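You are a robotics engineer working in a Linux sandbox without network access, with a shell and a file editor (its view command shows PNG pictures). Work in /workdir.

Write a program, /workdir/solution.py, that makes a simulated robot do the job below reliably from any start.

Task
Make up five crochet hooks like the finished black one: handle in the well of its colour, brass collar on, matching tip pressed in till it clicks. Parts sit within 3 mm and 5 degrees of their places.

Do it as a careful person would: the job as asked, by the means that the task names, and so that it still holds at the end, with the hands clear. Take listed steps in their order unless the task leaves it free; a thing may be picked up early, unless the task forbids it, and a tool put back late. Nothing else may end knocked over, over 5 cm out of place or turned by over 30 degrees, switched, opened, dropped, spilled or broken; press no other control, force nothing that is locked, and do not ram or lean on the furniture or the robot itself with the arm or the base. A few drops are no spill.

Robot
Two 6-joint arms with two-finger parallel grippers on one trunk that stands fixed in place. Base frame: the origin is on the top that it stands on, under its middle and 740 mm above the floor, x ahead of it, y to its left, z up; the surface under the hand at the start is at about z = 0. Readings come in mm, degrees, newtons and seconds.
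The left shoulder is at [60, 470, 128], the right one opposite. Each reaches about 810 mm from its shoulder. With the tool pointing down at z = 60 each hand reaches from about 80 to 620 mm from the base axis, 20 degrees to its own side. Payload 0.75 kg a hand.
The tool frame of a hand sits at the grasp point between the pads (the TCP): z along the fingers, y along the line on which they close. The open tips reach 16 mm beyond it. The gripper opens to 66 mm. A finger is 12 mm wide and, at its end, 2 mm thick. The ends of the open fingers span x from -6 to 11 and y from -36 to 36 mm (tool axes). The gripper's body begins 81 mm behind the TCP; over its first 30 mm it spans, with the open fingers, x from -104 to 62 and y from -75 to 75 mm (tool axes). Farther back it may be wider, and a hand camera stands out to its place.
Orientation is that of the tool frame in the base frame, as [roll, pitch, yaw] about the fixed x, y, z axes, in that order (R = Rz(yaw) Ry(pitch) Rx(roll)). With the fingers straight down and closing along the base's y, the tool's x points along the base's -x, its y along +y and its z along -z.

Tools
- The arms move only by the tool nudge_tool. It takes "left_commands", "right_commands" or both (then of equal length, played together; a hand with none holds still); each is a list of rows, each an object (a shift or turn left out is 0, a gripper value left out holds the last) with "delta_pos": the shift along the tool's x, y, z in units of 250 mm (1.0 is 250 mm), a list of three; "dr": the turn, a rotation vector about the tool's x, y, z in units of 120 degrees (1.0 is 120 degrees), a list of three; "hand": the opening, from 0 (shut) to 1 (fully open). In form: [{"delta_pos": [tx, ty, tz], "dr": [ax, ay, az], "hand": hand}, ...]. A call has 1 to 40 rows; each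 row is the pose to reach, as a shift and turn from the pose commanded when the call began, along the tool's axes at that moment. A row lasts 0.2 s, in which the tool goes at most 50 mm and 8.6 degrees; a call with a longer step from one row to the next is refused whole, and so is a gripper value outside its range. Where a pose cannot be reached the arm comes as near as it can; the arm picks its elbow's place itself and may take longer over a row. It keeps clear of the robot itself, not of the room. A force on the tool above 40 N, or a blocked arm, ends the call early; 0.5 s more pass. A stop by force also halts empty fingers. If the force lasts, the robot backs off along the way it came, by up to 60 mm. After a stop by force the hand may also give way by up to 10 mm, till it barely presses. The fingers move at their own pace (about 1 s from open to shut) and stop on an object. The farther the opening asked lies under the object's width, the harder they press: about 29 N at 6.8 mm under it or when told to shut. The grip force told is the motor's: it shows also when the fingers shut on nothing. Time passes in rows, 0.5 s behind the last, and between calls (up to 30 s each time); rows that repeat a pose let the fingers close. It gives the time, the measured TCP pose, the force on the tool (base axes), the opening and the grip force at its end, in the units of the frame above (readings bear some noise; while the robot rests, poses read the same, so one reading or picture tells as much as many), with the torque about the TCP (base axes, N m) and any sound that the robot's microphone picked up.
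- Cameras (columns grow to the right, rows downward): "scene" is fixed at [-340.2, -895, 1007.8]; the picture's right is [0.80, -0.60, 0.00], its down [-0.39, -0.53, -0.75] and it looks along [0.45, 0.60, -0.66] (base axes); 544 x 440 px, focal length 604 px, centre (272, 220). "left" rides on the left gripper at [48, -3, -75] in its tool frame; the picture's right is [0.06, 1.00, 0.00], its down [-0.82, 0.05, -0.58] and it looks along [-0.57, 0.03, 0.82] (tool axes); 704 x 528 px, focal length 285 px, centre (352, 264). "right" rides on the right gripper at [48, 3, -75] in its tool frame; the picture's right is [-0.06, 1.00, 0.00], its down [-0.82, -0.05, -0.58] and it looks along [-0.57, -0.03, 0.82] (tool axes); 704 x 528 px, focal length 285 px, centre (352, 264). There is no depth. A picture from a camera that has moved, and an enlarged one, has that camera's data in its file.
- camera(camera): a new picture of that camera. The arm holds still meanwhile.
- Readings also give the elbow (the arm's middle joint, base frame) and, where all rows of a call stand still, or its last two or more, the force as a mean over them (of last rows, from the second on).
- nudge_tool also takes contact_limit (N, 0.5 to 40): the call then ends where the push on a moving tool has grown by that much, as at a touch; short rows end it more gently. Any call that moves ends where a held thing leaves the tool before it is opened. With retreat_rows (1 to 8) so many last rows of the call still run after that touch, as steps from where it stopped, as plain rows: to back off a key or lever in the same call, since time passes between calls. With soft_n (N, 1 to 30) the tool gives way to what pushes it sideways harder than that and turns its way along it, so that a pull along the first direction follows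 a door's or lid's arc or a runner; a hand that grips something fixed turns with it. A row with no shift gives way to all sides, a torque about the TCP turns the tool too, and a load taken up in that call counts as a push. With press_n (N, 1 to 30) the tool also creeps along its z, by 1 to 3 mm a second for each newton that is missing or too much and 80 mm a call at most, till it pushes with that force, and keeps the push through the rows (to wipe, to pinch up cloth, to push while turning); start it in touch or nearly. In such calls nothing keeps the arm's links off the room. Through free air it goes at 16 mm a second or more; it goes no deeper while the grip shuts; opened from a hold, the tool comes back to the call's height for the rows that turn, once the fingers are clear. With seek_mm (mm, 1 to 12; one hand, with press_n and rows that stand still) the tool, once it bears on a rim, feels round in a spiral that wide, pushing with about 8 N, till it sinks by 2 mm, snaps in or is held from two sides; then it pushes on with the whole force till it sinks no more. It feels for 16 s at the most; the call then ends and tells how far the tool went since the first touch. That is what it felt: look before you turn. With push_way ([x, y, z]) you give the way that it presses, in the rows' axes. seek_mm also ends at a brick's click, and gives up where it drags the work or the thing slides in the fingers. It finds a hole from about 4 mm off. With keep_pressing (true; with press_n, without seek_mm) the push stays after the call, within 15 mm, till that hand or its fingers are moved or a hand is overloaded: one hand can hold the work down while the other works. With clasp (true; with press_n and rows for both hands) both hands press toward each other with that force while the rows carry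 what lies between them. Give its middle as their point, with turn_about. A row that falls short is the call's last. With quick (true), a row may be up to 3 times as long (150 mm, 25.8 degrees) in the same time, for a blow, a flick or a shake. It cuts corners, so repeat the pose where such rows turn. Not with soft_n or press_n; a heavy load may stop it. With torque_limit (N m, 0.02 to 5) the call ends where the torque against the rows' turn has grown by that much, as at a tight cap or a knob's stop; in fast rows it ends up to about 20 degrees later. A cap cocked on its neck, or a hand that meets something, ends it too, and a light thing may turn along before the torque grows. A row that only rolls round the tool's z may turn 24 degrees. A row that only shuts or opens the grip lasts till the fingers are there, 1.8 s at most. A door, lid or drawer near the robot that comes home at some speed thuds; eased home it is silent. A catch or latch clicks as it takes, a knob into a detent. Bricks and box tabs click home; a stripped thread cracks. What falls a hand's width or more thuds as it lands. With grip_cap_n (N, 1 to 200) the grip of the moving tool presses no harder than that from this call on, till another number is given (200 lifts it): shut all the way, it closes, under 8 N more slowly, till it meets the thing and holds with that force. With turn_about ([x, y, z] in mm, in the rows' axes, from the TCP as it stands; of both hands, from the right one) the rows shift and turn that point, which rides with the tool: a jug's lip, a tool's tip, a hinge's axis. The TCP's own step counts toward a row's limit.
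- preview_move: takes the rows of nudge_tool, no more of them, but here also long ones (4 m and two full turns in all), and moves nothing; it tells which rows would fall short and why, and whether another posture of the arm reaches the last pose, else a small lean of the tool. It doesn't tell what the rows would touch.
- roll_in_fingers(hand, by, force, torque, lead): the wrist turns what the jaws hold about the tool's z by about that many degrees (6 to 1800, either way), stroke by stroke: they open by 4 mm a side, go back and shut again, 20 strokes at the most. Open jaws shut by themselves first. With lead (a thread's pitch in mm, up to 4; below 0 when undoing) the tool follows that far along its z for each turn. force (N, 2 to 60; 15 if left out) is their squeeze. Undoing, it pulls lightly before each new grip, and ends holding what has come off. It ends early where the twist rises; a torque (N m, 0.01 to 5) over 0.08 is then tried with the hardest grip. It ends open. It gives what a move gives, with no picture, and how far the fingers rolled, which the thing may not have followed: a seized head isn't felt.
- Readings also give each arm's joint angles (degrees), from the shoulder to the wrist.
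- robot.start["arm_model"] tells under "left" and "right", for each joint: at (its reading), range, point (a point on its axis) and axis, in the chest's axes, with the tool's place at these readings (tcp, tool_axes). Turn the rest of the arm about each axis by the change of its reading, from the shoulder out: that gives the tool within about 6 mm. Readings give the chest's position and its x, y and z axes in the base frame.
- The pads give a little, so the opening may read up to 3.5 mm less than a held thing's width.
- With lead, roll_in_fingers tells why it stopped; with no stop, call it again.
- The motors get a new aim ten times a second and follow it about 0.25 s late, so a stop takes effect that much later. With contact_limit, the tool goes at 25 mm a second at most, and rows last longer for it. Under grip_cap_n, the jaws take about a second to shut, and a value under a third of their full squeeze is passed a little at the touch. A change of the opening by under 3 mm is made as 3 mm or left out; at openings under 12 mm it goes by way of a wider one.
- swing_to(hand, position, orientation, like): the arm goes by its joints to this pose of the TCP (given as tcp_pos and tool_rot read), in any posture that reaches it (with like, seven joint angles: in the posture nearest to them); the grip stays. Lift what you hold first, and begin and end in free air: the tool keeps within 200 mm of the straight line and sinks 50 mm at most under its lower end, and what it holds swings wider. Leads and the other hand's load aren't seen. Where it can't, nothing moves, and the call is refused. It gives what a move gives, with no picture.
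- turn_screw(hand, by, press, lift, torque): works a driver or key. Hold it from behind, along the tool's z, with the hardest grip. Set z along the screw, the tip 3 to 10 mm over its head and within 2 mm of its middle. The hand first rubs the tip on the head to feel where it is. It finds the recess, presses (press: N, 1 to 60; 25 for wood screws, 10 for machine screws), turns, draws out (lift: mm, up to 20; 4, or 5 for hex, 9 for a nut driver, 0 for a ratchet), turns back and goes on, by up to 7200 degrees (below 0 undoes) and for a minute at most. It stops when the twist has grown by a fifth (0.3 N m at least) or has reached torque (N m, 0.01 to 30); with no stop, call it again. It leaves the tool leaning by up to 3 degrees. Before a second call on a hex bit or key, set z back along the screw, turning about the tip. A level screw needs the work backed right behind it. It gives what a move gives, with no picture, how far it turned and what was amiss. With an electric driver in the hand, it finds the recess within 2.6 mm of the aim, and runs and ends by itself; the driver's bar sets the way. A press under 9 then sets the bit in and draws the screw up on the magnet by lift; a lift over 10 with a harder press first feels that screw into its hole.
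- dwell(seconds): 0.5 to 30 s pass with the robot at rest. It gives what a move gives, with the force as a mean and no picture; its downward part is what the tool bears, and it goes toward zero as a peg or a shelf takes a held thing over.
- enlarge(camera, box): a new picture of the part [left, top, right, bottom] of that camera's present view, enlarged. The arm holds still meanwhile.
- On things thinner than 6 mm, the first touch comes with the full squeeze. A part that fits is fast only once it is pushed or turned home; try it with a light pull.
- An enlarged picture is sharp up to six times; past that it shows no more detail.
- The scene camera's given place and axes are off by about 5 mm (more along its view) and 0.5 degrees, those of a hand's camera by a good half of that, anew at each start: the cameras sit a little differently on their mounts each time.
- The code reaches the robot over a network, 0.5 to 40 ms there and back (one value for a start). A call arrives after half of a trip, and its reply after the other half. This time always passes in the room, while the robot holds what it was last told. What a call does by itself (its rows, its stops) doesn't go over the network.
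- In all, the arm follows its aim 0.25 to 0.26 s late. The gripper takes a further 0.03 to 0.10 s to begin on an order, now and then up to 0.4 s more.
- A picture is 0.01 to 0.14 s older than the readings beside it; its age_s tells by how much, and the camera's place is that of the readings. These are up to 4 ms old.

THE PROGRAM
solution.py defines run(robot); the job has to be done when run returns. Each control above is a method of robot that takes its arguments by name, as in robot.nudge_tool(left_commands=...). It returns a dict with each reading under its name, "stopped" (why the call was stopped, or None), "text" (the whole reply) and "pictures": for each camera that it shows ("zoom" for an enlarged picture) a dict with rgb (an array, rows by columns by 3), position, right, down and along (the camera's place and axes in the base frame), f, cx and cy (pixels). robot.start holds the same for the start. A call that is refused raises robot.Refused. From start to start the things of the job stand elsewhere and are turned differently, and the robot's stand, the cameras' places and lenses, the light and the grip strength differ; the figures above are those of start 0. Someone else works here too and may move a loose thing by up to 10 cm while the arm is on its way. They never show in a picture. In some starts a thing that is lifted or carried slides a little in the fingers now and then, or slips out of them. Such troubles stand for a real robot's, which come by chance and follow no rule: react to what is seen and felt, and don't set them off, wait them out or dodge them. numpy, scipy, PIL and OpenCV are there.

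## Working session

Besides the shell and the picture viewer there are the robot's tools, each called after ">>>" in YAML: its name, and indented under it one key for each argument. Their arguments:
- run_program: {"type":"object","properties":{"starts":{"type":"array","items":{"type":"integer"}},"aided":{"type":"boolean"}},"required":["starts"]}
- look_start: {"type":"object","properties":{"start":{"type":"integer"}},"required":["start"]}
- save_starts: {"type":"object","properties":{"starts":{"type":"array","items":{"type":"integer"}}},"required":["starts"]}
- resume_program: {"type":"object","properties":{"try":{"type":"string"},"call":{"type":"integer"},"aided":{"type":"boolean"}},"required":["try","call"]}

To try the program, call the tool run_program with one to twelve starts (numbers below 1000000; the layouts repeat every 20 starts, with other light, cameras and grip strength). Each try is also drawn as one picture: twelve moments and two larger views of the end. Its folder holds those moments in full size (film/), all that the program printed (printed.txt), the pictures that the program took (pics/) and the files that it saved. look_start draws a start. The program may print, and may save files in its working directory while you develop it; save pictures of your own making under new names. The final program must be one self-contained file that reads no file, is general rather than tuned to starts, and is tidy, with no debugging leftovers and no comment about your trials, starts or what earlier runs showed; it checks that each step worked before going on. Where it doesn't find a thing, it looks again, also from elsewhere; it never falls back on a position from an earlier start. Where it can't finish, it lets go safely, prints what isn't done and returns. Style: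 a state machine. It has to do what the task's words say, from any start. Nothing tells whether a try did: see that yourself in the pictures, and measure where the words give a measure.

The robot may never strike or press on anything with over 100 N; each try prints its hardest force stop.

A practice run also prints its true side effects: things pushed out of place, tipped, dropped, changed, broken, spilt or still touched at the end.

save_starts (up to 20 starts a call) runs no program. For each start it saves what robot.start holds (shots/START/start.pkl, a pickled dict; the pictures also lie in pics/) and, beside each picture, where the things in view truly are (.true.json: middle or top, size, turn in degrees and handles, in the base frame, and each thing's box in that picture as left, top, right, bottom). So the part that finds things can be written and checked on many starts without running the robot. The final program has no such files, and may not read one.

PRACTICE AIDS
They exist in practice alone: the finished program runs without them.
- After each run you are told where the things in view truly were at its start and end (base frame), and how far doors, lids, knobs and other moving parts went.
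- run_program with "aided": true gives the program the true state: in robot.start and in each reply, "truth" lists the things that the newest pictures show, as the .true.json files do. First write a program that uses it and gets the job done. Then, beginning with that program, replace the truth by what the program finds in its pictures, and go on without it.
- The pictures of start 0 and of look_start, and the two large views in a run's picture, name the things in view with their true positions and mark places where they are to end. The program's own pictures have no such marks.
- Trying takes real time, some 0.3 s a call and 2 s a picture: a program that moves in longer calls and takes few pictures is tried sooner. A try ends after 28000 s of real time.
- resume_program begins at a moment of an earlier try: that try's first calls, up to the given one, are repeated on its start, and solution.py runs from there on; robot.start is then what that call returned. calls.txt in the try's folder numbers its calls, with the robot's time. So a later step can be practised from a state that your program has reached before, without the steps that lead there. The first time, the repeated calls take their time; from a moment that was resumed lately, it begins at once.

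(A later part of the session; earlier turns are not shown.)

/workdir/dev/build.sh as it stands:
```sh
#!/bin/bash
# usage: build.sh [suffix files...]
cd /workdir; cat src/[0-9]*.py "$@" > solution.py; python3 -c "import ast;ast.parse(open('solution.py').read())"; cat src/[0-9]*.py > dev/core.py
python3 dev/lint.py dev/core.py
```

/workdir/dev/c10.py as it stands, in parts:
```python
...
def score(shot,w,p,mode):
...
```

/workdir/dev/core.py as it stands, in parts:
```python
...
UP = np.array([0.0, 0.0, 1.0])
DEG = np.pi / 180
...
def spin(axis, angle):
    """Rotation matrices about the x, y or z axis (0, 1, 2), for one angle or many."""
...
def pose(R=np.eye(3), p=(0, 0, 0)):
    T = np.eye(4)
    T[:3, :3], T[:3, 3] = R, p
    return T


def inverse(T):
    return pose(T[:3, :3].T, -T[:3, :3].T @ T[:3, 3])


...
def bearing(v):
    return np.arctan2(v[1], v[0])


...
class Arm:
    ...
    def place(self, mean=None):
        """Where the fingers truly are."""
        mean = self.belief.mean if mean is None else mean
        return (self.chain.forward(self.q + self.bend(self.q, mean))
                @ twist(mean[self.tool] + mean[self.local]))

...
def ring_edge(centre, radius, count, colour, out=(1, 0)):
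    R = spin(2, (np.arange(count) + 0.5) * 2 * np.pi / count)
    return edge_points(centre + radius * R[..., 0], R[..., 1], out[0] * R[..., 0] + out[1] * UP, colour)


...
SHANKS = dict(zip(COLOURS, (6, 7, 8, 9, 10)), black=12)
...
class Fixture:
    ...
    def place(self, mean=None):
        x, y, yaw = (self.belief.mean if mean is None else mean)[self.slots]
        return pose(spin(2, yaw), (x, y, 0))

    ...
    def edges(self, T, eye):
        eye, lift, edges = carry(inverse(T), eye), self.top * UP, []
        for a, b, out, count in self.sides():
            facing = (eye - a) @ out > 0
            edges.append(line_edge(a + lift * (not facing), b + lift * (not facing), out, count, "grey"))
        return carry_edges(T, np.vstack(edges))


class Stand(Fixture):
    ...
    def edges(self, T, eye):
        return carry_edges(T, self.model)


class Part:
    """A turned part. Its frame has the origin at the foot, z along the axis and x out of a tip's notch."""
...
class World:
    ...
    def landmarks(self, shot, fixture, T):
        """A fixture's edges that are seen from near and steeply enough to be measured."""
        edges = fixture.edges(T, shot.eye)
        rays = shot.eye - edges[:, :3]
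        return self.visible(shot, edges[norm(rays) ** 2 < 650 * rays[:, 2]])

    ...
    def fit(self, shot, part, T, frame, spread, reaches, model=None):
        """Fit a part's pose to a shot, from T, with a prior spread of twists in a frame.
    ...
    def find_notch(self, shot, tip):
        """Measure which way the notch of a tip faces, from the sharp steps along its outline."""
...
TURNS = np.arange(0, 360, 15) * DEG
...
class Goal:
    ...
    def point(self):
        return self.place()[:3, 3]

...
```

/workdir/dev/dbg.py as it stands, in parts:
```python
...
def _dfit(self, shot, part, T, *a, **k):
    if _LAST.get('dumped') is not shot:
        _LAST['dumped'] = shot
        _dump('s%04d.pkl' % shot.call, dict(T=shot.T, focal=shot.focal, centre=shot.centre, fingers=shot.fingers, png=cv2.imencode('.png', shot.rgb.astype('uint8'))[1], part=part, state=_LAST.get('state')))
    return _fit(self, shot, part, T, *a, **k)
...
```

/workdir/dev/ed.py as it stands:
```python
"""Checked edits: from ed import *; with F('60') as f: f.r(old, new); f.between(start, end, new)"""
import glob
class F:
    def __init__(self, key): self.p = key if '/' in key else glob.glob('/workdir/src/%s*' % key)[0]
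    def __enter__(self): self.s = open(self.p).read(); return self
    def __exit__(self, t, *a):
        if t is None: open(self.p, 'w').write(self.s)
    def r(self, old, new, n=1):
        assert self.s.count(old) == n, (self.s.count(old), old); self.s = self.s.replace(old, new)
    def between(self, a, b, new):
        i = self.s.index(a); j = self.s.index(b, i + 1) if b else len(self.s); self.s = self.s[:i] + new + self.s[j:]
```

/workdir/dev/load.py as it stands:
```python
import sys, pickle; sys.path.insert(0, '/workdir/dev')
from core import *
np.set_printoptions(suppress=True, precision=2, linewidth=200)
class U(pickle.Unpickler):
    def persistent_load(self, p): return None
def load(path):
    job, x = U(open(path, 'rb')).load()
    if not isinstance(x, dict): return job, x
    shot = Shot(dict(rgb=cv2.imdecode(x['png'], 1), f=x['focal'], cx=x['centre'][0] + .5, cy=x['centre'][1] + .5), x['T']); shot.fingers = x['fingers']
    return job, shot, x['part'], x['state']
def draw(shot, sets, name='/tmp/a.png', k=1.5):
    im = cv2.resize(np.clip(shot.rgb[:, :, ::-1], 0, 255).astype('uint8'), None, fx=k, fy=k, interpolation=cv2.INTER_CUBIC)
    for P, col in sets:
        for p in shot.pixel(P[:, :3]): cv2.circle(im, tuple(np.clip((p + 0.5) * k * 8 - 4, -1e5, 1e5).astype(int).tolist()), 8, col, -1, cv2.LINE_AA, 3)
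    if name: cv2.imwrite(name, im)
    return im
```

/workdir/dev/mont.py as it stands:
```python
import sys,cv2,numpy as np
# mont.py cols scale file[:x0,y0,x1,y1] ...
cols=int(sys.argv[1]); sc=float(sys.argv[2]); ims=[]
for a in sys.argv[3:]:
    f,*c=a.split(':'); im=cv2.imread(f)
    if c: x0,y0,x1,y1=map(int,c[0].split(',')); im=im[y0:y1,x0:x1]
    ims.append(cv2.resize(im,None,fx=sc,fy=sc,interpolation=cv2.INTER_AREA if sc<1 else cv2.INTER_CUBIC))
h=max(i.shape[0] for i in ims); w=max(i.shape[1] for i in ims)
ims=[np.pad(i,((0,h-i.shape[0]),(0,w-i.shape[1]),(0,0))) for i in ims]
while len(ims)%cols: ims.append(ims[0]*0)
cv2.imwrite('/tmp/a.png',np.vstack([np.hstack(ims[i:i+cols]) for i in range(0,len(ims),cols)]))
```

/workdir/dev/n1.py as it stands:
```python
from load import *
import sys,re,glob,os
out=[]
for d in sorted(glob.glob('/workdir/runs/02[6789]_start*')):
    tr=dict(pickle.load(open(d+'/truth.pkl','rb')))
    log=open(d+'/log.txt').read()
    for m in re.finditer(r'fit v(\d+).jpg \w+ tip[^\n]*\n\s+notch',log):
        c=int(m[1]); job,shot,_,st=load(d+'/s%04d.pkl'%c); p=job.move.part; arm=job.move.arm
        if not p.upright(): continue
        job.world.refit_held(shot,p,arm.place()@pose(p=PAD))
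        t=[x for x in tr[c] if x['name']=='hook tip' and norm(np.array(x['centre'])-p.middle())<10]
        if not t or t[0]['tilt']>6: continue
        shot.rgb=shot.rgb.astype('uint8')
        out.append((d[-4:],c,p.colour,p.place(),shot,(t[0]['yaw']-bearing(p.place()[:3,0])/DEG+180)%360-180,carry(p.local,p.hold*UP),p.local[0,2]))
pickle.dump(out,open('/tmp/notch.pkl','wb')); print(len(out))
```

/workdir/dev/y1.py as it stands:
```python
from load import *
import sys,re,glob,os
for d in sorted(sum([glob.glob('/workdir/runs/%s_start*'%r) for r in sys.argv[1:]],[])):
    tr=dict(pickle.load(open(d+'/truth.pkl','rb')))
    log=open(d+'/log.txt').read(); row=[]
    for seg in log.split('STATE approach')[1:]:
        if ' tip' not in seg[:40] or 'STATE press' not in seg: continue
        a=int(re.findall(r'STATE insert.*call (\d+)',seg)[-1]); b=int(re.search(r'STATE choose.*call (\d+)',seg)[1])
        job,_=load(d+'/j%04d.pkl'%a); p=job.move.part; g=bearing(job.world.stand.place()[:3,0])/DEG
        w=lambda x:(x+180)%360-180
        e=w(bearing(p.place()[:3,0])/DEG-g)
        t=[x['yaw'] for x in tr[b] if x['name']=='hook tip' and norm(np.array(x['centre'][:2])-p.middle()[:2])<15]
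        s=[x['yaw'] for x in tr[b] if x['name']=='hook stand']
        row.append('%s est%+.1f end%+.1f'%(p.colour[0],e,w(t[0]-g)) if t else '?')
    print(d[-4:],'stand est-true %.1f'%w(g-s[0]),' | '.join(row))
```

```bash
cd /workdir/dev; sed -e "s#02\[6789\]#031#; s#/tmp/notch.pkl#/tmp/notch2.pkl#" n1.py > n1b.py; python3 n1b.py; cat > n6.py <<'E'
from load import *
D=pickle.load(open('/tmp/notch.pkl','rb'))+pickle.load(open('/tmp/notch2.pkl','rb'))
class W(World):
    def __init__(s): pass
    def note(s,k,*a):
        if k=='notch': s.r=a[1:]
w=W(); R=[]
for i,(s,c,col,T,shot,err,hold,lean) in enumerate(D):
    shot.rgb=shot.rgb.astype('float32')
    tip=Part('tip',col); tip.local=T.copy(); tip.facing_known=False
    w.find_notch(shot,tip); turn,sc,rival,eye=w.r
    row=[int(s),c,tip.width,tip.facing_known,err,turn,sc,rival,eye]
    for d in (0,-10,10):
        rough=T@pose(spin(2,(turn+d)*DEG))
        F,share,count=w.fit(shot,tip,rough,rough,[0.3,0.3,0.7,1e-4,1e-4,8*DEG],(8,5,3,2,2),tip.notch_edges)
        row+=[bearing(F[:3,0]@T[:3,:3])/DEG-err,share]
    R.append(row); shot.rgb=None
R=np.array(R,float); ok=R[:,3]>0
print(R[~ok]); 
for k in (9,11,13):
    e=R[ok,k]; print(np.sqrt((e**2).mean()),np.percentile(np.abs(e),[50,90,99,100]),np.percentile(R[ok,k+1],[0,1,10,50]))
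print(np.percentile(R[ok,6],[0,1,5,50]),np.percentile(R[ok,6]/R[ok,7],[0,1,5,50]))
E
python3 n6.py
```

```text
67
[[1006.    603.      7.      0.   -101.65  -99.      6.11    5.68   58.21    0.91    0.91   -7.35    0.97    1.72    0.94]
 [1006.    607.      7.      0.     20.34   19.5     6.31    5.54 -180.      0.17    0.94  -10.84    0.91    0.91    0.94]
 [1006.    610.      7.      0.     20.3    21.      6.42    5.63 -179.99    0.5     0.91   -9.3     0.91    1.32    0.91]
 [1012.    561.      6.      0.      0.94    7.5     7.42    6.78  -13.42   -2.96    0.79   -3.2     0.79   -2.66    0.79]
 [1012.    565.      6.      0.      1.14   -7.5     8.75    6.88  -13.63   -2.92    0.8    -3.04    0.79   -2.62    0.82]
 [1012.    569.      6.      0.      0.97   -1.5     9.48    8.1   -13.66   -2.62    0.84   -2.92    0.84   -2.39    0.83]
 [2000.    520.     10.      0.     10.01    9.      7.76    6.53 -122.7     1.33    0.9     1.2     0.9     3.09    0.93]
 [2000.    524.     10.      0.      9.87   10.5     8.1     6.25 -122.56    3.73    0.95    2.13    0.95    4.13    0.95]
 [2000.    527.     10.      0.      9.59   10.5     8.36    6.45 -122.54    3.23    0.95    1.47    0.95    3.75    0.95]
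 [1012.    441.      9.      0.      2.15    6.     12.81    9.88  -61.3    -2.75    0.83   -2.84    0.85   -2.66    0.83]
 [1012.    570.      6.      0.      0.58  -30.      8.54    7.9   -13.89   -3.38    0.84  -31.26    0.6    -2.94    0.84]
 [1012.    574.      6.      0.      0.48   -3.      9.84    7.96  -14.09   -2.34    0.82   -2.99    0.79   -2.03    0.85]
 [1012.    577.      6.      0.      0.39  -10.5     9.02    7.37  -14.12   -3.25    0.72   -4.      0.7    -2.23    0.82]
 [1012.    594.      6.      0.      0.4    -6.      7.54    6.32  -14.05   -1.9     0.75   -2.26    0.75   -1.57    0.75]]
1.0480098384077454 [0.67 1.68 2.75 4.17] [0.67 0.76 0.86 0.96]
1.0984220763368788 [0.67 1.83 3.18 4.29] [0.67 0.75 0.85 0.96]
1.0381665769094808 [0.69 1.73 2.6  3.89] [0.68 0.75 0.85 0.96]
[ 9.68 10.07 11.55 15.27] [1.38 1.47 1.68 2.25]
```

```bash
cd /workdir/dev; python3 - <<'E'
from ed import *
with F('50') as f:
    f.between('        if score.max() > max(5.0, 1.3 * rival):','\n    # ------------------------------------------------------------ moving','''        clear = score.max() > max(5.0, 1.3 * rival)
        if not clear and not tip.facing_known:
            tip.local = tip.local @ pose(spin(2, eye + np.pi))  # it is likely on the far side
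            return
        fits = []
        for start, bonus in ((turn, 0.0),) if clear else ((turn, 0.0), (0.0, 0.05)):
            rough, spread = T @ pose(spin(2, start)), [0.3, 0.3, 0.7, 1e-4, 1e-4, 6 * DEG]
            fine, share, _ = self.fit(shot, tip, rough, rough, spread, (8, 5, 3, 2, 2), tip.notch_edges)
            fits.append((share + bonus, bearing(fine[:3, 0] @ T[:3, :3])))
        share, turn = max(fits)
        if clear or share > 0.7 and abs(turn) > 5 * DEG:
            tip.local, tip.facing_known = tip.local @ pose(spin(2, turn)), True
''')
with F('60') as f:
    f.r("sets + 0.7 * np.cos(TURNS))","sets + NOTCH_VIEWS)")
    f.r('''ACROSS = (90''','''NOTCH_VIEWS = 0.7 * np.abs(np.abs(TURNS - np.pi) - 55 * DEG)  # how poorly the camera sees a notch, per grasp
ACROSS = (90''')
E
./build.sh dev/dbg.py; cat > n7.py <<'E'
from load import *
D=pickle.load(open('/tmp/notch.pkl','rb'))+pickle.load(open('/tmp/notch2.pkl','rb'))
class W(World):
    def __init__(s): pass
    def note(s,k,*a):
        if k=='notch': s.r=a[1:]
w=W(); R=[]
for i,(s,c,col,T,shot,err,hold,lean) in enumerate(D):
    shot.rgb=shot.rgb.astype('float32')
    row=[int(s),c,SHANKS[col]]
    for d in (0,-15,15):
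        tip=Part('tip',col); tip.local=T@pose(spin(2,(err+d)*DEG)); tip.facing_known=True
        w.find_notch(shot,tip); turn,sc,rival,eye=w.r
        row+=[bearing((inverse(T)@tip.local)[:3,0])/DEG-err]
    R.append(row+[sc>max(5,1.3*rival)]); shot.rgb=None
R=np.array(R,float); ok=R[:,-1]>0
print(R[~ok]); print(np.sqrt((R[ok,3:6]**2).mean(0)),np.abs(R[ok,3:6]).max(0))
E
python3 n7.py; rm -rf ../runs/030*
```

```text
[[1006.    603.      7.      0.    -15.      2.43    0.  ]
 [1006.    607.      7.      0.    -15.      0.23    0.  ]
 [1006.    610.      7.      0.    -15.      2.34    0.  ]
 [1012.    561.      6.      0.     -3.93   -2.16    0.  ]
 [1012.    565.      6.      0.     -3.13   -1.86    0.  ]
 [1012.    569.      6.      0.     -3.34   -1.82    0.  ]
 [2000.    520.     10.      0.      0.47    3.38    0.  ]
 [2000.    527.     10.      0.      0.88    4.42    0.  ]
 [1012.    570.      6.     -0.     -3.05   -1.84    0.  ]
 [1012.    574.      6.     -0.     -2.36   -1.42    0.  ]
 [1012.    577.      6.     -0.     -4.03   -0.63    0.  ]
 [1012.    594.      6.     -0.     -2.54   -0.19    0.  ]]
[1.08 1.08 1.08] [4.12 4.12 4.12]
```

```bash
cd /workdir; dev/build.sh dev/dbg.py dev/drop.py; tail -3 dev/drop.py
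```

```text
Arm.send = _dropping
_KINDS = ('handle', 'collar', 'tip')
_PHASES = ('take', 'take', 'carry')
```

>>> run_program:
  starts: [2004,2006,2007,2008]
  aided: true

```text
start 2004: the program ran to its end; ended at 1220 s after 893 calls; force stops 0; side effects: none; picture: runs/032_start2004/film.png
truly, at the start (base frame, mm): hook stand middle [287.0, -200.0, 20.0], turned -10.0 degrees; hook handle middle [367.0, 151.0, 57.0], turned -108.0 degrees; brass collar middle [271.0, -365.0, 25.0], turned -95.0 degrees; hook handle middle [291.0, 208.0, 57.0], turned -108.0 degrees; brass collar middle [266.0, -413.0, 25.0], turned -95.0 degrees; hook handle middle [253.0, 94.0, 57.0], turned -108.0 degrees; brass collar middle [262.0, -460.0, 25.0], turned -95.0 degrees; hook handle middle [348.0, 94.0, 57.0], turned -108.0 degrees; brass collar middle [257.0, -508.0, 25.0], turned -95.0 degrees; hook handle middle [272.0, 151.0, 57.0], turned -108.0 degrees; brass collar middle [253.0, -556.0, 25.0], turned -95.0 degrees; hook tip middle [326.0, -467.0, 46.0], turned -95.0 degrees; hook tip middle [378.0, -507.0, 46.0], turned -95.0 degrees; hook tip middle [320.0, -536.0, 46.0], turned -95.0 degrees; hook tip middle [333.0, -397.0, 46.0], turned -95.0 degrees; hook tip middle [384.0, -437.0, 46.0], turned -95.0 degrees
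truly, at the end (base frame, mm): hook stand middle [287.0, -199.0, 20.0], turned -10.0 degrees; hook handle middle [171.0, -168.0, 62.0], turned 18.0 degrees; brass collar middle [218.0, -176.0, 107.0], turned -54.0 degrees; hook handle middle [218.0, -176.0, 62.0], turned -156.0 degrees; brass collar middle [312.0, -193.0, 107.0], turned -62.0 degrees; hook handle middle [265.0, -184.0, 62.0], turned -112.0 degrees; brass collar middle [171.0, -167.0, 107.0], turned -26.0 degrees; hook handle middle [313.0, -192.0, 62.0], turned -66.0 degrees; brass collar middle [361.0, -200.0, 107.0], turned -32.0 degrees; hook handle middle [360.0, -200.0, 62.0], turned -169.0 degrees; brass collar middle [265.0, -184.0, 107.0], turned -12.0 degrees; hook tip middle [171.0, -167.0, 140.0], turned -9.0 degrees; hook tip middle [218.0, -175.0, 140.0], turned -13.0 degrees; hook tip middle [266.0, -184.0, 140.0], turned -11.0 degrees; hook tip middle [313.0, -192.0, 140.0], turned -12.0 degrees; hook tip middle [361.0, -199.0, 140.0], turned -13.0 degrees
DROPPED red handle carry [ 229. -109.  130.]
carry: the arm was stopped on its way
DROPPED brass collar take [ 262. -464.   55.]
take: could not lift the brass collar
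approach: the brass collar is not where it was
DROPPED purple tip take [ 385. -435.   79.]
take: could not lift the purple tip

start 2006: the program ran to its end; ended at 2172 s after 1285 calls; force stops 0; side effects: none; picture: runs/032_start2006/film.png
truly, at the start (base frame, mm): hook stand middle [261.0, -242.0, 20.0], turned -167.0 degrees; hook handle middle [373.0, 103.0, 57.0], turned -78.0 degrees; brass collar middle [285.0, -427.0, 25.0], turned -102.0 degrees; hook handle middle [279.0, 114.0, 57.0], turned -78.0 degrees; brass collar middle [275.0, -473.0, 25.0], turned -102.0 degrees; hook handle middle [303.0, -3.0, 57.0], turned -78.0 degrees; brass collar middle [265.0, -520.0, 25.0], turned -102.0 degrees; hook handle middle [385.0, 45.0, 57.0], turned -78.0 degrees; brass collar middle [255.0, -567.0, 25.0], turned -102.0 degrees; hook handle middle [291.0, 56.0, 57.0], turned -78.0 degrees; brass collar middle [245.0, -614.0, 25.0], turned -102.0 degrees; hook tip middle [328.0, -534.0, 46.0], turned -102.0 degrees; hook tip middle [375.0, -580.0, 46.0], turned -102.0 degrees; hook tip middle [314.0, -602.0, 46.0], turned -102.0 degrees; hook tip middle [343.0, -466.0, 46.0], turned -102.0 degrees; hook tip middle [389.0, -511.0, 46.0], turned -102.0 degrees
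truly, at the end (base frame, mm): hook stand middle [261.0, -242.0, 20.0], turned -167.0 degrees; hook handle middle [355.0, 115.0, 55.0], turned -91.0 degrees; brass collar middle [284.0, -425.0, 25.0], turned -103.0 degrees; hook handle middle [334.0, -237.0, 62.0], turned -30.0 degrees; brass collar middle [334.0, -237.0, 107.0], turned -14.0 degrees; hook handle middle [287.0, -247.0, 62.0], turned -66.0 degrees; brass collar middle [287.0, -248.0, 107.0], turned -15.0 degrees; hook handle middle [240.0, -258.0, 62.0], turned 69.0 degrees; brass collar middle [240.0, -259.0, 107.0], turned 23.0 degrees; hook handle middle [194.0, -270.0, 62.0], turned 13.0 degrees; brass collar middle [194.0, -270.0, 107.0], turned -29.0 degrees; hook tip middle [326.0, -532.0, 46.0], turned -103.0 degrees; hook tip middle [334.0, -237.0, 140.0], turned -167.0 degrees; hook tip middle [287.0, -248.0, 140.0], turned -167.0 degrees; hook tip middle [241.0, -258.0, 140.0], turned -166.0 degrees; hook tip middle [194.0, -270.0, 140.0], turned -169.0 degrees
DROPPED blue handle take [393.  39.  95.]
take: could not lift the blue handle
lay_down: had to lay the blue handle down
enter: the blue handle does not go in
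enter: the blue handle does not go in
enter: the blue handle does not go in
lay_down: had to lay the blue handle down
approach: the red handle is not where it was
approach: the red handle is not where it was
approach: the red handle is not where it was
approach: the red handle is not where it was
approach: the red handle is not where it was
approach: the red handle is not where it was
approach: the red handle is not where it was
approach: the red handle is not where it was
approach: the red handle is not where it was
search: the arm was stopped on its way
approach: the red handle is not where it was
DROPPED brass collar take [ 242. -613.   55.]
take: could not lift the brass collar
DROPPED green tip carry [ 348. -370.  172.]
carry: the arm was stopped on its way
not done: the handle of the red hook
not done: the collar of the red hook
not done: the tip of the red hook

start 2007: the program ran to its end; ended at 1272 s after 917 calls; force stops 0; side effects: none; picture: runs/032_start2007/film.png
truly, at the start (base frame, mm): hook stand middle [309.0, -94.0, 20.0], turned 163.0 degrees; hook handle middle [358.0, 180.0, 57.0], turned -79.0 degrees; brass collar middle [264.0, -322.0, 25.0], turned -84.0 degrees; hook handle middle [264.0, 193.0, 57.0], turned -79.0 degrees; brass collar middle [269.0, -369.0, 25.0], turned -84.0 degrees; hook handle middle [287.0, 75.0, 57.0], turned -79.0 degrees; brass collar middle [274.0, -417.0, 25.0], turned -84.0 degrees; hook handle middle [369.0, 121.0, 57.0], turned -79.0 degrees; brass collar middle [279.0, -465.0, 25.0], turned -84.0 degrees; hook handle middle [275.0, 134.0, 57.0], turned -79.0 degrees; brass collar middle [285.0, -512.0, 25.0], turned -84.0 degrees; hook tip middle [339.0, -410.0, 46.0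], turned -84.0 degrees; hook tip middle [397.0, -439.0, 46.0], turned -84.0 degrees; hook tip middle [346.0, -480.0, 46.0], turned -84.0 degrees; hook tip middle [331.0, -340.0, 46.0], turned -84.0 degrees; hook tip middle [390.0, -369.0, 46.0], turned -84.0 degrees
truly, at the end (base frame, mm): hook stand middle [309.0, -94.0, 20.0], turned 163.0 degrees; hook handle middle [420.0, -141.0, 62.0], turned -109.0 degrees; brass collar middle [373.0, -127.0, 107.0], turned -69.0 degrees; hook handle middle [373.0, -127.0, 62.0], turned -141.0 degrees; brass collar middle [420.0, -141.0, 107.0], turned -56.0 degrees; hook handle middle [328.0, -112.0, 62.0], turned -73.0 degrees; brass collar middle [328.0, -112.0, 107.0], turned -57.0 degrees; hook handle middle [282.0, -99.0, 62.0], turned -72.0 degrees; brass collar middle [282.0, -99.0, 107.0], turned -27.0 degrees; hook handle middle [237.0, -84.0, 62.0], turned -14.0 degrees; brass collar middle [237.0, -84.0, 107.0], turned -66.0 degrees; hook tip middle [420.0, -141.0, 140.0], turned 163.0 degrees; hook tip middle [374.0, -127.0, 140.0], turned 164.0 degrees; hook tip middle [328.0, -113.0, 140.0], turned 165.0 degrees; hook tip middle [282.0, -99.0, 140.0], turned 163.0 degrees; hook tip middle [237.0, -84.0, 140.0], turned 165.0 degrees
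DROPPED blue handle carry [327. -50. 141.]
carry: the arm was stopped on its way
take: could not lift the blue handle
lay_down: had to lay the blue handle down
DROPPED brass collar take [ 291. -515.   56.]
take: could not lift the brass collar
line_up: the purple tip has moved in the fingers
DROPPED blue tip take [ 337. -333.   78.]
take: could not lift the blue tip

start 2008: the program ran to its end; ended at 1119 s after 841 calls; force stops 0; side effects: none; picture: runs/032_start2008/film.png
truly, at the start (base frame, mm): hook stand middle [330.0, -154.0, 20.0], turned 165.0 degrees; hook handle middle [368.0, 193.0, 57.0], turned -102.0 degrees; brass collar middle [270.0, -313.0, 25.0], turned -93.0 degrees; hook handle middle [286.0, 241.0, 57.0], turned -102.0 degrees; brass collar middle [267.0, -361.0, 25.0], turned -93.0 degrees; hook handle middle [261.0, 123.0, 57.0], turned -102.0 degrees; brass collar middle [265.0, -409.0, 25.0], turned -93.0 degrees; hook handle middle [355.0, 134.0, 57.0], turned -102.0 degrees; brass collar middle [262.0, -457.0, 25.0], turned -93.0 degrees; hook handle middle [273.0, 182.0, 57.0], turned -102.0 degrees; brass collar middle [260.0, -505.0, 25.0], turned -93.0 degrees; hook tip middle [330.0, -412.0, 46.0], turned -93.0 degrees; hook tip middle [383.0, -450.0, 46.0], turned -93.0 degrees; hook tip middle [326.0, -482.0, 46.0], turned -93.0 degrees; hook tip middle [333.0, -342.0, 46.0], turned -93.0 degrees; hook tip middle [387.0, -380.0, 46.0], turned -93.0 degrees
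truly, at the end (base frame, mm): hook stand middle [330.0, -154.0, 20.0], turned 165.0 degrees; hook handle middle [444.0, -196.0, 62.0], turned -143.0 degrees; brass collar middle [305.0, -160.0, 107.0], turned -61.0 degrees; hook handle middle [397.0, -184.0, 62.0], turned 177.0 degrees; brass collar middle [351.0, -172.0, 107.0], turned -52.0 degrees; hook handle middle [351.0, -172.0, 62.0], turned -96.0 degrees; brass collar middle [444.0, -196.0, 107.0], turned -49.0 degrees; hook handle middle [304.0, -160.0, 62.0], turned 77.0 degrees; brass collar middle [257.0, -148.0, 107.0], turned -69.0 degrees; hook handle middle [257.0, -148.0, 62.0], turned -33.0 degrees; brass collar middle [397.0, -185.0, 107.0], turned -37.0 degrees; hook tip middle [444.0, -196.0, 140.0], turned 165.0 degrees; hook tip middle [397.0, -184.0, 140.0], turned 165.0 degrees; hook tip middle [351.0, -172.0, 140.0], turned 167.0 degrees; hook tip middle [304.0, -160.0, 140.0], turned 165.0 degrees; hook tip middle [257.0, -148.0, 140.0], turned 166.0 degrees
DROPPED blue handle carry [319. -56. 113.]
carry: the arm was stopped on its way
DROPPED brass collar take [ 257. -464.   56.]
take: could not lift the brass collar
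DROPPED purple tip take [ 384. -394.   78.]
take: could not lift the purple tip
```

```bash
cd /workdir/dev; python3 sum.py 032; python3 y1.py 032; d=../runs/032_start2006; grep -nE "STATE|TROUBLE|DROPPED|found|plan|held" $d/log.txt | sed -n 18,150p | cut -c1-170
```

```text
start2004 r:gHx2 r:bH l:rHx0 <the arm was stopped on its way> ? l:rHx7 l:pH r:pH l:yH r:yH r:bCx0 <could not lift the brass collar> ? r:bC r:bC r:bC r:bCx2 r:bCx0 <the brass collar is not where it was> ? r:bC r:pT{4,33} <could not lift the purple tip> r:pTx2s{6deg} r:bTx2s r:gTs r:yTs r:rTx2s
start2006 r:gH r:pHx3 r:bHx0 <could not lift the blue handle> ? l:bHx0{26,10} <had to lay the blue handle down> ? l:bHx24 <the blue handle does not go in> <the blue handle does not go in> <the blue handle does not go in> <had to lay the blue handle down> ? r:yH l:bH r:bH l:rHx0 <the red handle is not where it was> ? ? ? l:rHx0 <the red handle is not where it was> ? ? ? ? l:rHx0 <the red handle is not where it was> ? ? ? ? r:rHx0 <the red handle is not where it was> ? ? l:rHx0 <the red handle is not where it was> ? ? ? l:rHx0 <the red handle is not where it was> ? ? ? ? l:rHx0 <the red handle is not where it was> ? ? ? ? l:rHx0 <the red handle is not where it was> ? ? ? ? ? r:rHx0 <the red handle is not where it was> ? ? ? ? ? ? ? ? ? ? ? <the arm was stopped on its way> ? r:rHx0 <the red handle is not where it was> r:bCx0 <could not lift the brass collar> ? r:bC{2,16} r:bC r:bC r:bC r:pTs r:bTs r:gTx0! <the arm was stopped on its way> ? r:gT{122deg} r:gTs r:yTs
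start2007 r:gH l:bHx0 <the arm was stopped on its way> ? l:bHx0 <could not lift the blue handle> ? r:bHx0{-11,16} <had to lay the blue handle down> ? r:bH r:pHx4 l:rH r:rH l:yH r:yH r:bCx0 <could not lift the brass collar> ? r:bC r:bC r:bCx5 r:bC r:bCx5 r:pT{-28deg}s <the purple tip has moved in the fingers> r:bT~{7,30}~~ <could not lift the blue tip> r:bTs r:gTs r:yTs r:rTs
start2008 r:gH r:bHx0 <the arm was stopped on its way> ? r:bH l:rH r:rH l:yH r:yH l:pH r:pH r:bCx0 <could not lift the brass collar> ? r:bC r:bC r:bCx2 r:bCx3 r:bC r:pT{2,31} <could not lift the purple tip> r:pTs r:bTx3s r:gTs r:yTs r:rTs
2004 stand est-true 0.6 p est-0.1 end-3.6 | b est-0.3 end-2.6 | g est+0.1 end-1.6 | y est+0.1 end-3.6 | r est-0.3 end+0.4
2006 stand est-true 0.4 p est+0.4 end-2.4 | b est+0.3 end+0.6 | g est-0.0 end-0.4 | y est+0.2 end-0.4
2007 stand est-true 0.1 p est-0.3 end+1.9 | b est-0.6 end-0.2 | g est+0.6 end+1.9 | y est+0.6 end+0.9 | r est-0.2 end-0.1
2008 stand est-true 0.1 p est+0.5 end+1.0 | b est+0.2 end-0.1 | g est+0.5 end+1.8 | y est+0.0 end+0.8 | r est+0.1 end-0.1
71:   found brass collar [ 270.72 -520.09   25.  ] [-0.01 -0.    1.  ] [1.3, 1.3, 1.3]
74:   found brass collar [ 278.73 -472.49   25.  ] [ 0. -0.  1.] [1.3, 1.3]
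76:   found brass collar [ 286.56 -424.84   25.  ] [0.   0.01 1.  ] [1.3]
77:   STATE choose None call 11
78:   STATE survey None call 11
84:   STATE choose None call 13
85:   STATE survey None call 13
90:   STATE choose None call 15
91:   plan right green handle green 1.3 [ 0.1   0.18 -0.98]
92:   STATE approach ('right', 'green handle') call 15
104:   STATE take ('right', 'green handle') call 22
109:   held green handle [ 2.79 -0.03  9.48] [-0.19  0.   -0.98]
110:   STATE carry ('right', 'green handle') call 26
113:   STATE line_up ('right', 'green handle') call 27
116:   held green handle [ 2.89 -0.05  9.41] [-0.19  0.   -0.98]
120:   held green handle [ 3.03 -0.04  9.23] [-0.19  0.   -0.98]
123:   STATE enter ('right', 'green handle') call 34
131:   STATE insert ('right', 'green handle') call 38
154:   STATE release ('right', 'green handle') call 49
158:   STATE check ('right', 'green handle') call 52
161:   STATE choose ('right', 'green handle') call 54
162:   plan right purple handle purple 4.15 [ 0.19  0.32 -0.93]
163:   STATE approach ('right', 'purple handle') call 54
176:   STATE take ('right', 'purple handle') call 62
181:   held purple handle [ 4.67  0.03 11.2 ] [-0.36 -0.   -0.93]
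182:   STATE carry ('right', 'purple handle') call 66
185:   STATE line_up ('right', 'purple handle') call 67
188:   held purple handle [ 4.89  0.06 11.1 ] [-0.36  0.   -0.93]
192:   held purple handle [ 4.84  0.04 11.23] [-0.36 -0.   -0.93]
195:   STATE enter ('right', 'purple handle') call 74
206:   STATE enter ('right', 'purple handle') call 82
214:   STATE line_up ('right', 'purple handle') call 87
217:   held purple handle [ 4.85  0.05 11.14] [-0.36  0.   -0.93]
222:   held purple handle [ 4.81  0.04 11.24] [-0.36  0.   -0.93]
225:   STATE enter ('right', 'purple handle') call 95
237:   STATE insert ('right', 'purple handle') call 101
264:   STATE release ('right', 'purple handle') call 114
268:   STATE check ('right', 'purple handle') call 117
271:   STATE choose ('right', 'purple handle') call 119
272:   plan right blue handle blue 6.59 [ 0.25  0.43 -0.87]
273:   STATE approach ('right', 'blue handle') call 119
286:   STATE take ('right', 'blue handle') call 129
292:   DROPPED blue handle take [393.43  38.96  94.82] 0.0
293:   TROUBLE could not lift the blue handle
294:   STATE recover ('right', 'blue handle') call 134
297:   STATE choose None call 136
298:   STATE search None call 136
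368:   found blue handle [295.25  49.6   28.  ] [-0.49  0.87 -0.01] [2.15, 1.91, 2.1, 1.52, 1.46, 1.62, 2.04, 1.71, 1.5, 1.4, 2.05, 1.54, 1.43]
369:   STATE choose None call 145
370:   plan left blue handle blue 6.25 [ 1. -0. -0.]
371:   STATE approach ('left', 'blue handle') call 145
382:   STATE take ('left', 'blue handle') call 154
386:   held blue handle [26.5   0.1   9.64] [ 1.    0.   -0.01]
387:   STATE carry ('left', 'blue handle') call 158
388:   STATE lay_down ('left', 'blue handle') call 158
399:   TROUBLE had to lay the blue handle down
400:   STATE recover ('left', 'blue handle') call 168
402:   STATE choose None call 169
403:   STATE search None call 169
470:   found blue handle [289.24 235.57   9.  ] [0.7  0.71 0.01] [2.06, 1.5, 1.5, 2.14, 1.58, 2.09, 2.08, 1.42, 2.06, 2.05]
471:   STATE choose None call 175
472:   plan left blue handle None 18.28 [ 0.71  0.   -0.71]
473:   STATE approach ('left', 'blue handle') call 175
485:   STATE take ('left', 'blue handle') call 186
489:   held blue handle [ 2.05  0.14 11.83] [-0.67 -0.   -0.74]
490:   STATE carry ('left', 'blue handle') call 190
493:   STATE line_up ('left', 'blue handle') call 193
495:   held blue handle [ 2.3   0.14 11.43] [-0.67  0.   -0.74]
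500:   held blue handle [ 2.26  0.13 11.53] [-0.67  0.   -0.74]
502:   STATE enter ('left', 'blue handle') call 202
513:   STATE enter ('left', 'blue handle') call 210
522:   STATE line_up ('left', 'blue handle') call 215
524:   held blue handle [ 2.14  0.14 11.65] [-0.67  0.   -0.74]
528:   held blue handle [ 2.17  0.13 11.63] [-0.67  0.   -0.74]
531:   STATE enter ('left', 'blue handle') call 224
537:   STATE enter ('left', 'blue handle') call 227
545:   STATE line_up ('left', 'blue handle') call 231
547:   held blue handle [ 2.11  0.15 11.67] [-0.67  0.   -0.74]
550:   held blue handle [ 2.08  0.15 11.68] [-0.67  0.   -0.74]
553:   STATE enter ('left', 'blue handle') call 239
564:   STATE enter ('left', 'blue handle') call 247
572:   STATE line_up ('left', 'blue handle') call 252
574:   held blue handle [ 2.2   0.13 11.52] [-0.67  0.   -0.74]
577:   held blue handle [ 2.15  0.16 11.64] [-0.67  0.   -0.74]
579:   STATE enter ('left', 'blue handle') call 259
590:   STATE enter ('left', 'blue handle') call 267
598:   TROUBLE the blue handle does not go in
599:   STATE recover ('left', 'blue handle') call 271
603:   held blue handle [ 2.3   0.15 11.47] [-0.67  0.   -0.74]
604:   STATE carry ('left', 'blue handle') call 275
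607:   STATE line_up ('left', 'blue handle') call 276
609:   held blue handle [ 2.07  0.14 11.76] [-0.67  0.   -0.74]
612:   held blue handle [ 2.    0.15 11.78] [-0.68  0.   -0.74]
615:   STATE enter ('left', 'blue handle') call 284
624:   STATE enter ('left', 'blue handle') call 290
632:   STATE line_up ('left', 'blue handle') call 295
634:   held blue handle [ 2.17  0.13 11.65] [-0.67  0.   -0.74]
637:   held blue handle [ 2.23  0.18 11.49] [-0.67  0.   -0.74]
639:   STATE enter ('left', 'blue handle') call 302
650:   STATE enter ('left', 'blue handle') call 310
657:   STATE line_up ('left', 'blue handle') call 314
659:   held blue handle [ 2.1   0.14 11.7 ] [-0.67  0.   -0.74]
662:   held blue handle [ 2.15  0.14 11.63] [-0.67  0.   -0.74]
664:   STATE enter ('left', 'blue handle') call 321
672:   STATE enter ('left', 'blue handle') call 325
678:   STATE line_up ('left', 'blue handle') call 328
680:   held blue handle [ 2.15  0.13 11.65] [-0.67  0.   -0.74]
684:   held blue handle [ 2.03  0.14 11.73] [-0.68  0.   -0.74]
686:   STATE enter ('left', 'blue handle') call 336
696:   STATE enter ('left', 'blue handle') call 343
705:   TROUBLE the blue handle does not go in
706:   STATE recover ('left', 'blue handle') call 348
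710:   held blue handle [ 2.15  0.14 11.58] [-0.67  0.   -0.74]
711:   STATE carry ('left', 'blue handle') call 352
714:   STATE line_up ('left', 'blue handle') call 353
716:   held blue handle [ 2.11  0.12 11.64] [-0.68  0.   -0.74]
719:   held blue handle [ 2.01  0.15 11.73] [-0.68  0.   -0.74]
721:   STATE enter ('left', 'blue handle') call 360
730:   STATE enter ('left', 'blue handle') call 366
741:   STATE line_up ('left', 'blue handle') call 373
743:   held blue handle [ 2.1   0.13 11.71] [-0.68  0.   -0.74]
747:   held blue handle [ 3.19  0.12 12.56] [-0.67  0.   -0.74]
750:   STATE enter ('left', 'blue handle') call 382
759:   STATE enter ('left', 'blue handle') call 387
766:   STATE line_up ('left', 'blue handle') call 391
768:   held blue handle [ 3.26  0.14 12.44] [-0.67  0.   -0.74]
772:   held blue handle [ 3.2   0.12 12.53] [-0.67  0.   -0.74]
775:   STATE enter ('left', 'blue handle') call 400
783:   STATE enter ('left', 'blue handle') call 404
792:   STATE line_up ('left', 'blue handle') call 410
794:   held blue handle [ 3.17  0.14 12.59] [-0.68  0.   -0.74]
799:   held blue handle [ 3.21  0.12 12.5 ] [-0.68  0.   -0.74]
801:   STATE enter ('left', 'blue handle') call 419
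```

View /workdir/runs/032_start2006/film.png

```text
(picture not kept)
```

```bash
cd /workdir/dev; d=../runs/032_start2006; python3 - <<'E'
import pickle
tr=pickle.load(open('/workdir/runs/032_start2006/truth.pkl','rb'))
last=None
for c,t in tr:
    x=[(tuple(i['centre']),i['tilt']) for i in t if i['name']=='hook handle' and abs(i['centre'][0]-365)<25 and abs(i['centre'][1]-108)<25]
    b=[(tuple(i['centre']),i['yaw']) for i in t if i['name']=='handle board']
    if x and (x,b)!=last: print(c,x,b); last=(x,b)
E
sed -n 493,531p $d/log.txt | cut -c1-200; python3 mont.py 2 0.65 $d/v0196.jpg $d/v0200.jpg $d/v0222.jpg $d/v0221.jpg 2>&1 | tail -1; ls $d | grep -E "^v0(19|20|21|22)"
```

```text
1 [((373.0, 103.0, 57.0), 0)] []
133 [((373.0, 115.0, 57.0), 15)] []
215 [((374.0, 115.0, 57.0), 15)] []
657 [((358.0, 113.0, 56.0), 25)] []
659 [((357.0, 113.0, 56.0), 25)] []
788 [((355.0, 116.0, 55.0), 30)] []
790 [((355.0, 115.0, 55.0), 30)] []
   STATE line_up ('left', 'blue handle') call 193
   fit v0195.jpg blue handle share 1.0 41 bias -0.06 [ 0.25 -0.   -0.39] [ 0.03 -0.36 -0.02]
   held blue handle [ 2.3   0.14 11.43] [-0.67  0.   -0.74]
    mv l t 325.5 n 4 at [299.26   6.44 118.9 ] lag [ 0.09  0.28  0.3  -0.11  0.14  0.43] F [-0.1 -0.1  4.3] w 16.5 32.9   
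    mv l t 327.1 n 5 at [299.24   6.77 121.14] lag [ 0.03  2.43  0.39 -0.01  0.03  0.14] F [ 6.6 -8.9 -4.1] w 16.5 33.0   
    mv l t 328.4 n 4 at [299.12   6.61 127.3 ] lag [ 0.02  2.33  0.38 -0.06  0.04  0.47] F [  7.  -11.2  -3.3] w 16.5 33.5   
   fit v0200.jpg blue handle share 1.0 41 bias -0.07 [-0.04 -0.    0.09] [ 0.    0.05 -0.  ]
   held blue handle [ 2.26  0.13 11.53] [-0.67  0.   -0.74]
    mv l t 330.8 n 9 at [299.26   6.45 111.02] lag [ 0.08  0.23  0.38  0.23  0.   -0.08] F [-1.6  2.   3.4] w 16.5 32.7   
   STATE enter ('left', 'blue handle') call 202
    mv l t 332.2 n 4 at [299.2    6.41 107.42] lag [ 0.11  0.26  0.42  0.57 -0.03 -0.25] F [-4.9  6.7  1.9] w 16.5 33.6   
    mv l t 333.5 n 4 at [298.53   4.78 108.13] lag [ 0.09  0.33  0.4   0.15 -0.13  0.3 ] F [-4.1  3.5  2.9] w 16.5 33.0   
    mv l t 334.9 n 4 at [298.47   5.29 107.63] lag [ 0.07  0.36  0.34  0.23  0.02 -0.02] F [-4.1  6.   1.1] w 16.5 33.1   
    mv l t 336.2 n 4 at [298.07   5.47 107.35] lag [ 0.06  0.37  0.34  0.27  0.13 -0.42] F [-0.4  1.8  2.8] w 16.5 33.1   
    mv l t 337.5 n 4 at [298.35   5.59 106.74] lag [0.07 0.42 0.38 0.31 0.39 0.07] F [-5.  7.  2.] w 16.5 33.1   
    mv l t 338.8 n 4 at [300.01   4.57 107.17] lag [0.07 0.46 0.35 0.17 0.11 0.22] F [-1.   1.9  1.5] w 16.5 32.9   
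   left [ 0.56 -0.92 12.96] enter 0 [ 0.34 -1.89]
    mv l t 340.4 n 5 at [300.58   3.87 106.49] lag [ 0.12 -0.37  0.32 -0.28 -0.06  0.09] F [-4.5  5.9  6.4] w 16.5 32.9   
   left [ 1.31 -1.96 12.29] enter 3 [ 0.21 -1.67]
    mv l t 341.7 n 4 at [299.61   4.   115.24] lag [0.08 2.44 0.71 0.15 0.06 0.08] F [ 1.9 -3.7 -5.9] w 16.5 33.2   
   STATE enter ('left', 'blue handle') call 210
    mv l t 343.2 n 5 at [300.43   4.07 110.74] lag [ 0.15  0.1   0.69 -0.2  -0.03  0.49] F [-1.5  3.4  2.1] w 16.5 32.8   
    mv l t 344.5 n 4 at [300.68   4.49 109.62] lag [0.11 0.19 0.61 0.14 0.01 0.38] F [-2.1  5.1  2. ] w 16.5 33.0   
   left [ 0.47 -0.28 15.4 ] enter 0 [ 0.85 -2.36]
    mv l t 346.0 n 5 at [300.3    3.21 106.84] lag [ 0.13 -0.15  0.5  -0.04  0.05 -0.05] F [-6.6  9.5  4. ] w 16.5 33.1   
   left [ 0.4  -1.77 12.61] enter 0 [ 0.59 -2.22]
    mv l t 347.6 n 5 at [300.54   2.8  106.65] lag [ 0.16 -0.49  0.47 -0.28 -0.   -0.02] F [-2.8  6.   6.7] w 16.5 32.6   
   left [ 0.96 -2.39 12.43] enter 3 [ 0.36 -2.08]
    mv l t 349.9 n 9 at [299.5    1.8  138.13] lag [0.1  2.68 0.3  0.01 0.4  0.39] F [ 1.1 -3.9 -6.5] w 16.5 33.4   
   STATE line_up ('left', 'blue handle') call 215
   fit v0217.jpg blue handle share 1.0 41 bias -0.12 [-0.11  0.01  0.12] [ 0.03  0.16 -0.03]
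   held blue handle [ 2.14  0.14 11.65] [-0.67  0.   -0.74]
    mv l t 352.1 n 8 at [298.65   4.71 131.  ] lag [ 0.12  2.45 -0.24 -0.01  0.8   0.08] F [  8.7 -12.2  -0.5] w 16.5 33.0   
    mv l t 353.4 n 4 at [300.29   7.02 128.01] lag [ 0.17  2.41 -0.05  0.33  0.42  0.14] F [ 10.4 -13.   -2.2] w 16.5 33.0   
   fit v0221.jpg blue handle share 1.0 41 bias -0.11 [ 0.02 -0.01 -0.02] [-0.01 -0.02  0.  ]
   held blue handle [ 2.17  0.13 11.63] [-0.67  0.   -0.74]
    mv l t 355.9 n 9 at [298.75   7.68 109.68] lag [ 0.15  0.28  0.46  0.49  0.15 -0.36] F [-3.5  7.9  1. ] w 16.5 33.0   
    mv l t 357.2 n 4 at [300.93   6.82 112.31] lag [-0.06  0.25  0.56  0.44  0.05 -0.17] F [-5.1  5.6  1.5] w 16.5 33.0   
   STATE enter ('left', 'blue handle') call 224

v0190.jpg
v0195.jpg
v0200.jpg
v0217.jpg
v0221.jpg
```

```bash
cd /workdir/dev; d=../runs/032_start2006; ls $d/pics | sed -n 1,3p; python3 - <<'E'
from load import *
d='/workdir/runs/032_start2006/'
ims=[]
for c in (199,200):
    job,shot,_,st=load(d+'s%04d.pkl'%c); w=job.world
    e=w.rack.edges(w.rack.place(),shot.eye); lm=w.landmarks(shot,w.rack,w.rack.place())
    holes=np.vstack([ring_edge(s.point()+13*UP,9.4,16,'black') for s in job.spares['handle']])
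    print(len(e),len(lm),shot.eye,[len(w.landmarks(shot,f,f.place())) for f in w.fixtures])
    ims.append(draw(shot,[(e,(0,0,255)),(lm,(0,255,0)),(holes,(255,255,0))],None,1))
cv2.imwrite('/tmp/a.png',np.hstack(ims))
E
```

```text
000_left.json
000_left.png
000_right.json
58 14 [303.67  94.36 156.42] [0, 14, 0]
58 9 [303.67  94.36 156.42] [0, 9, 0]
```

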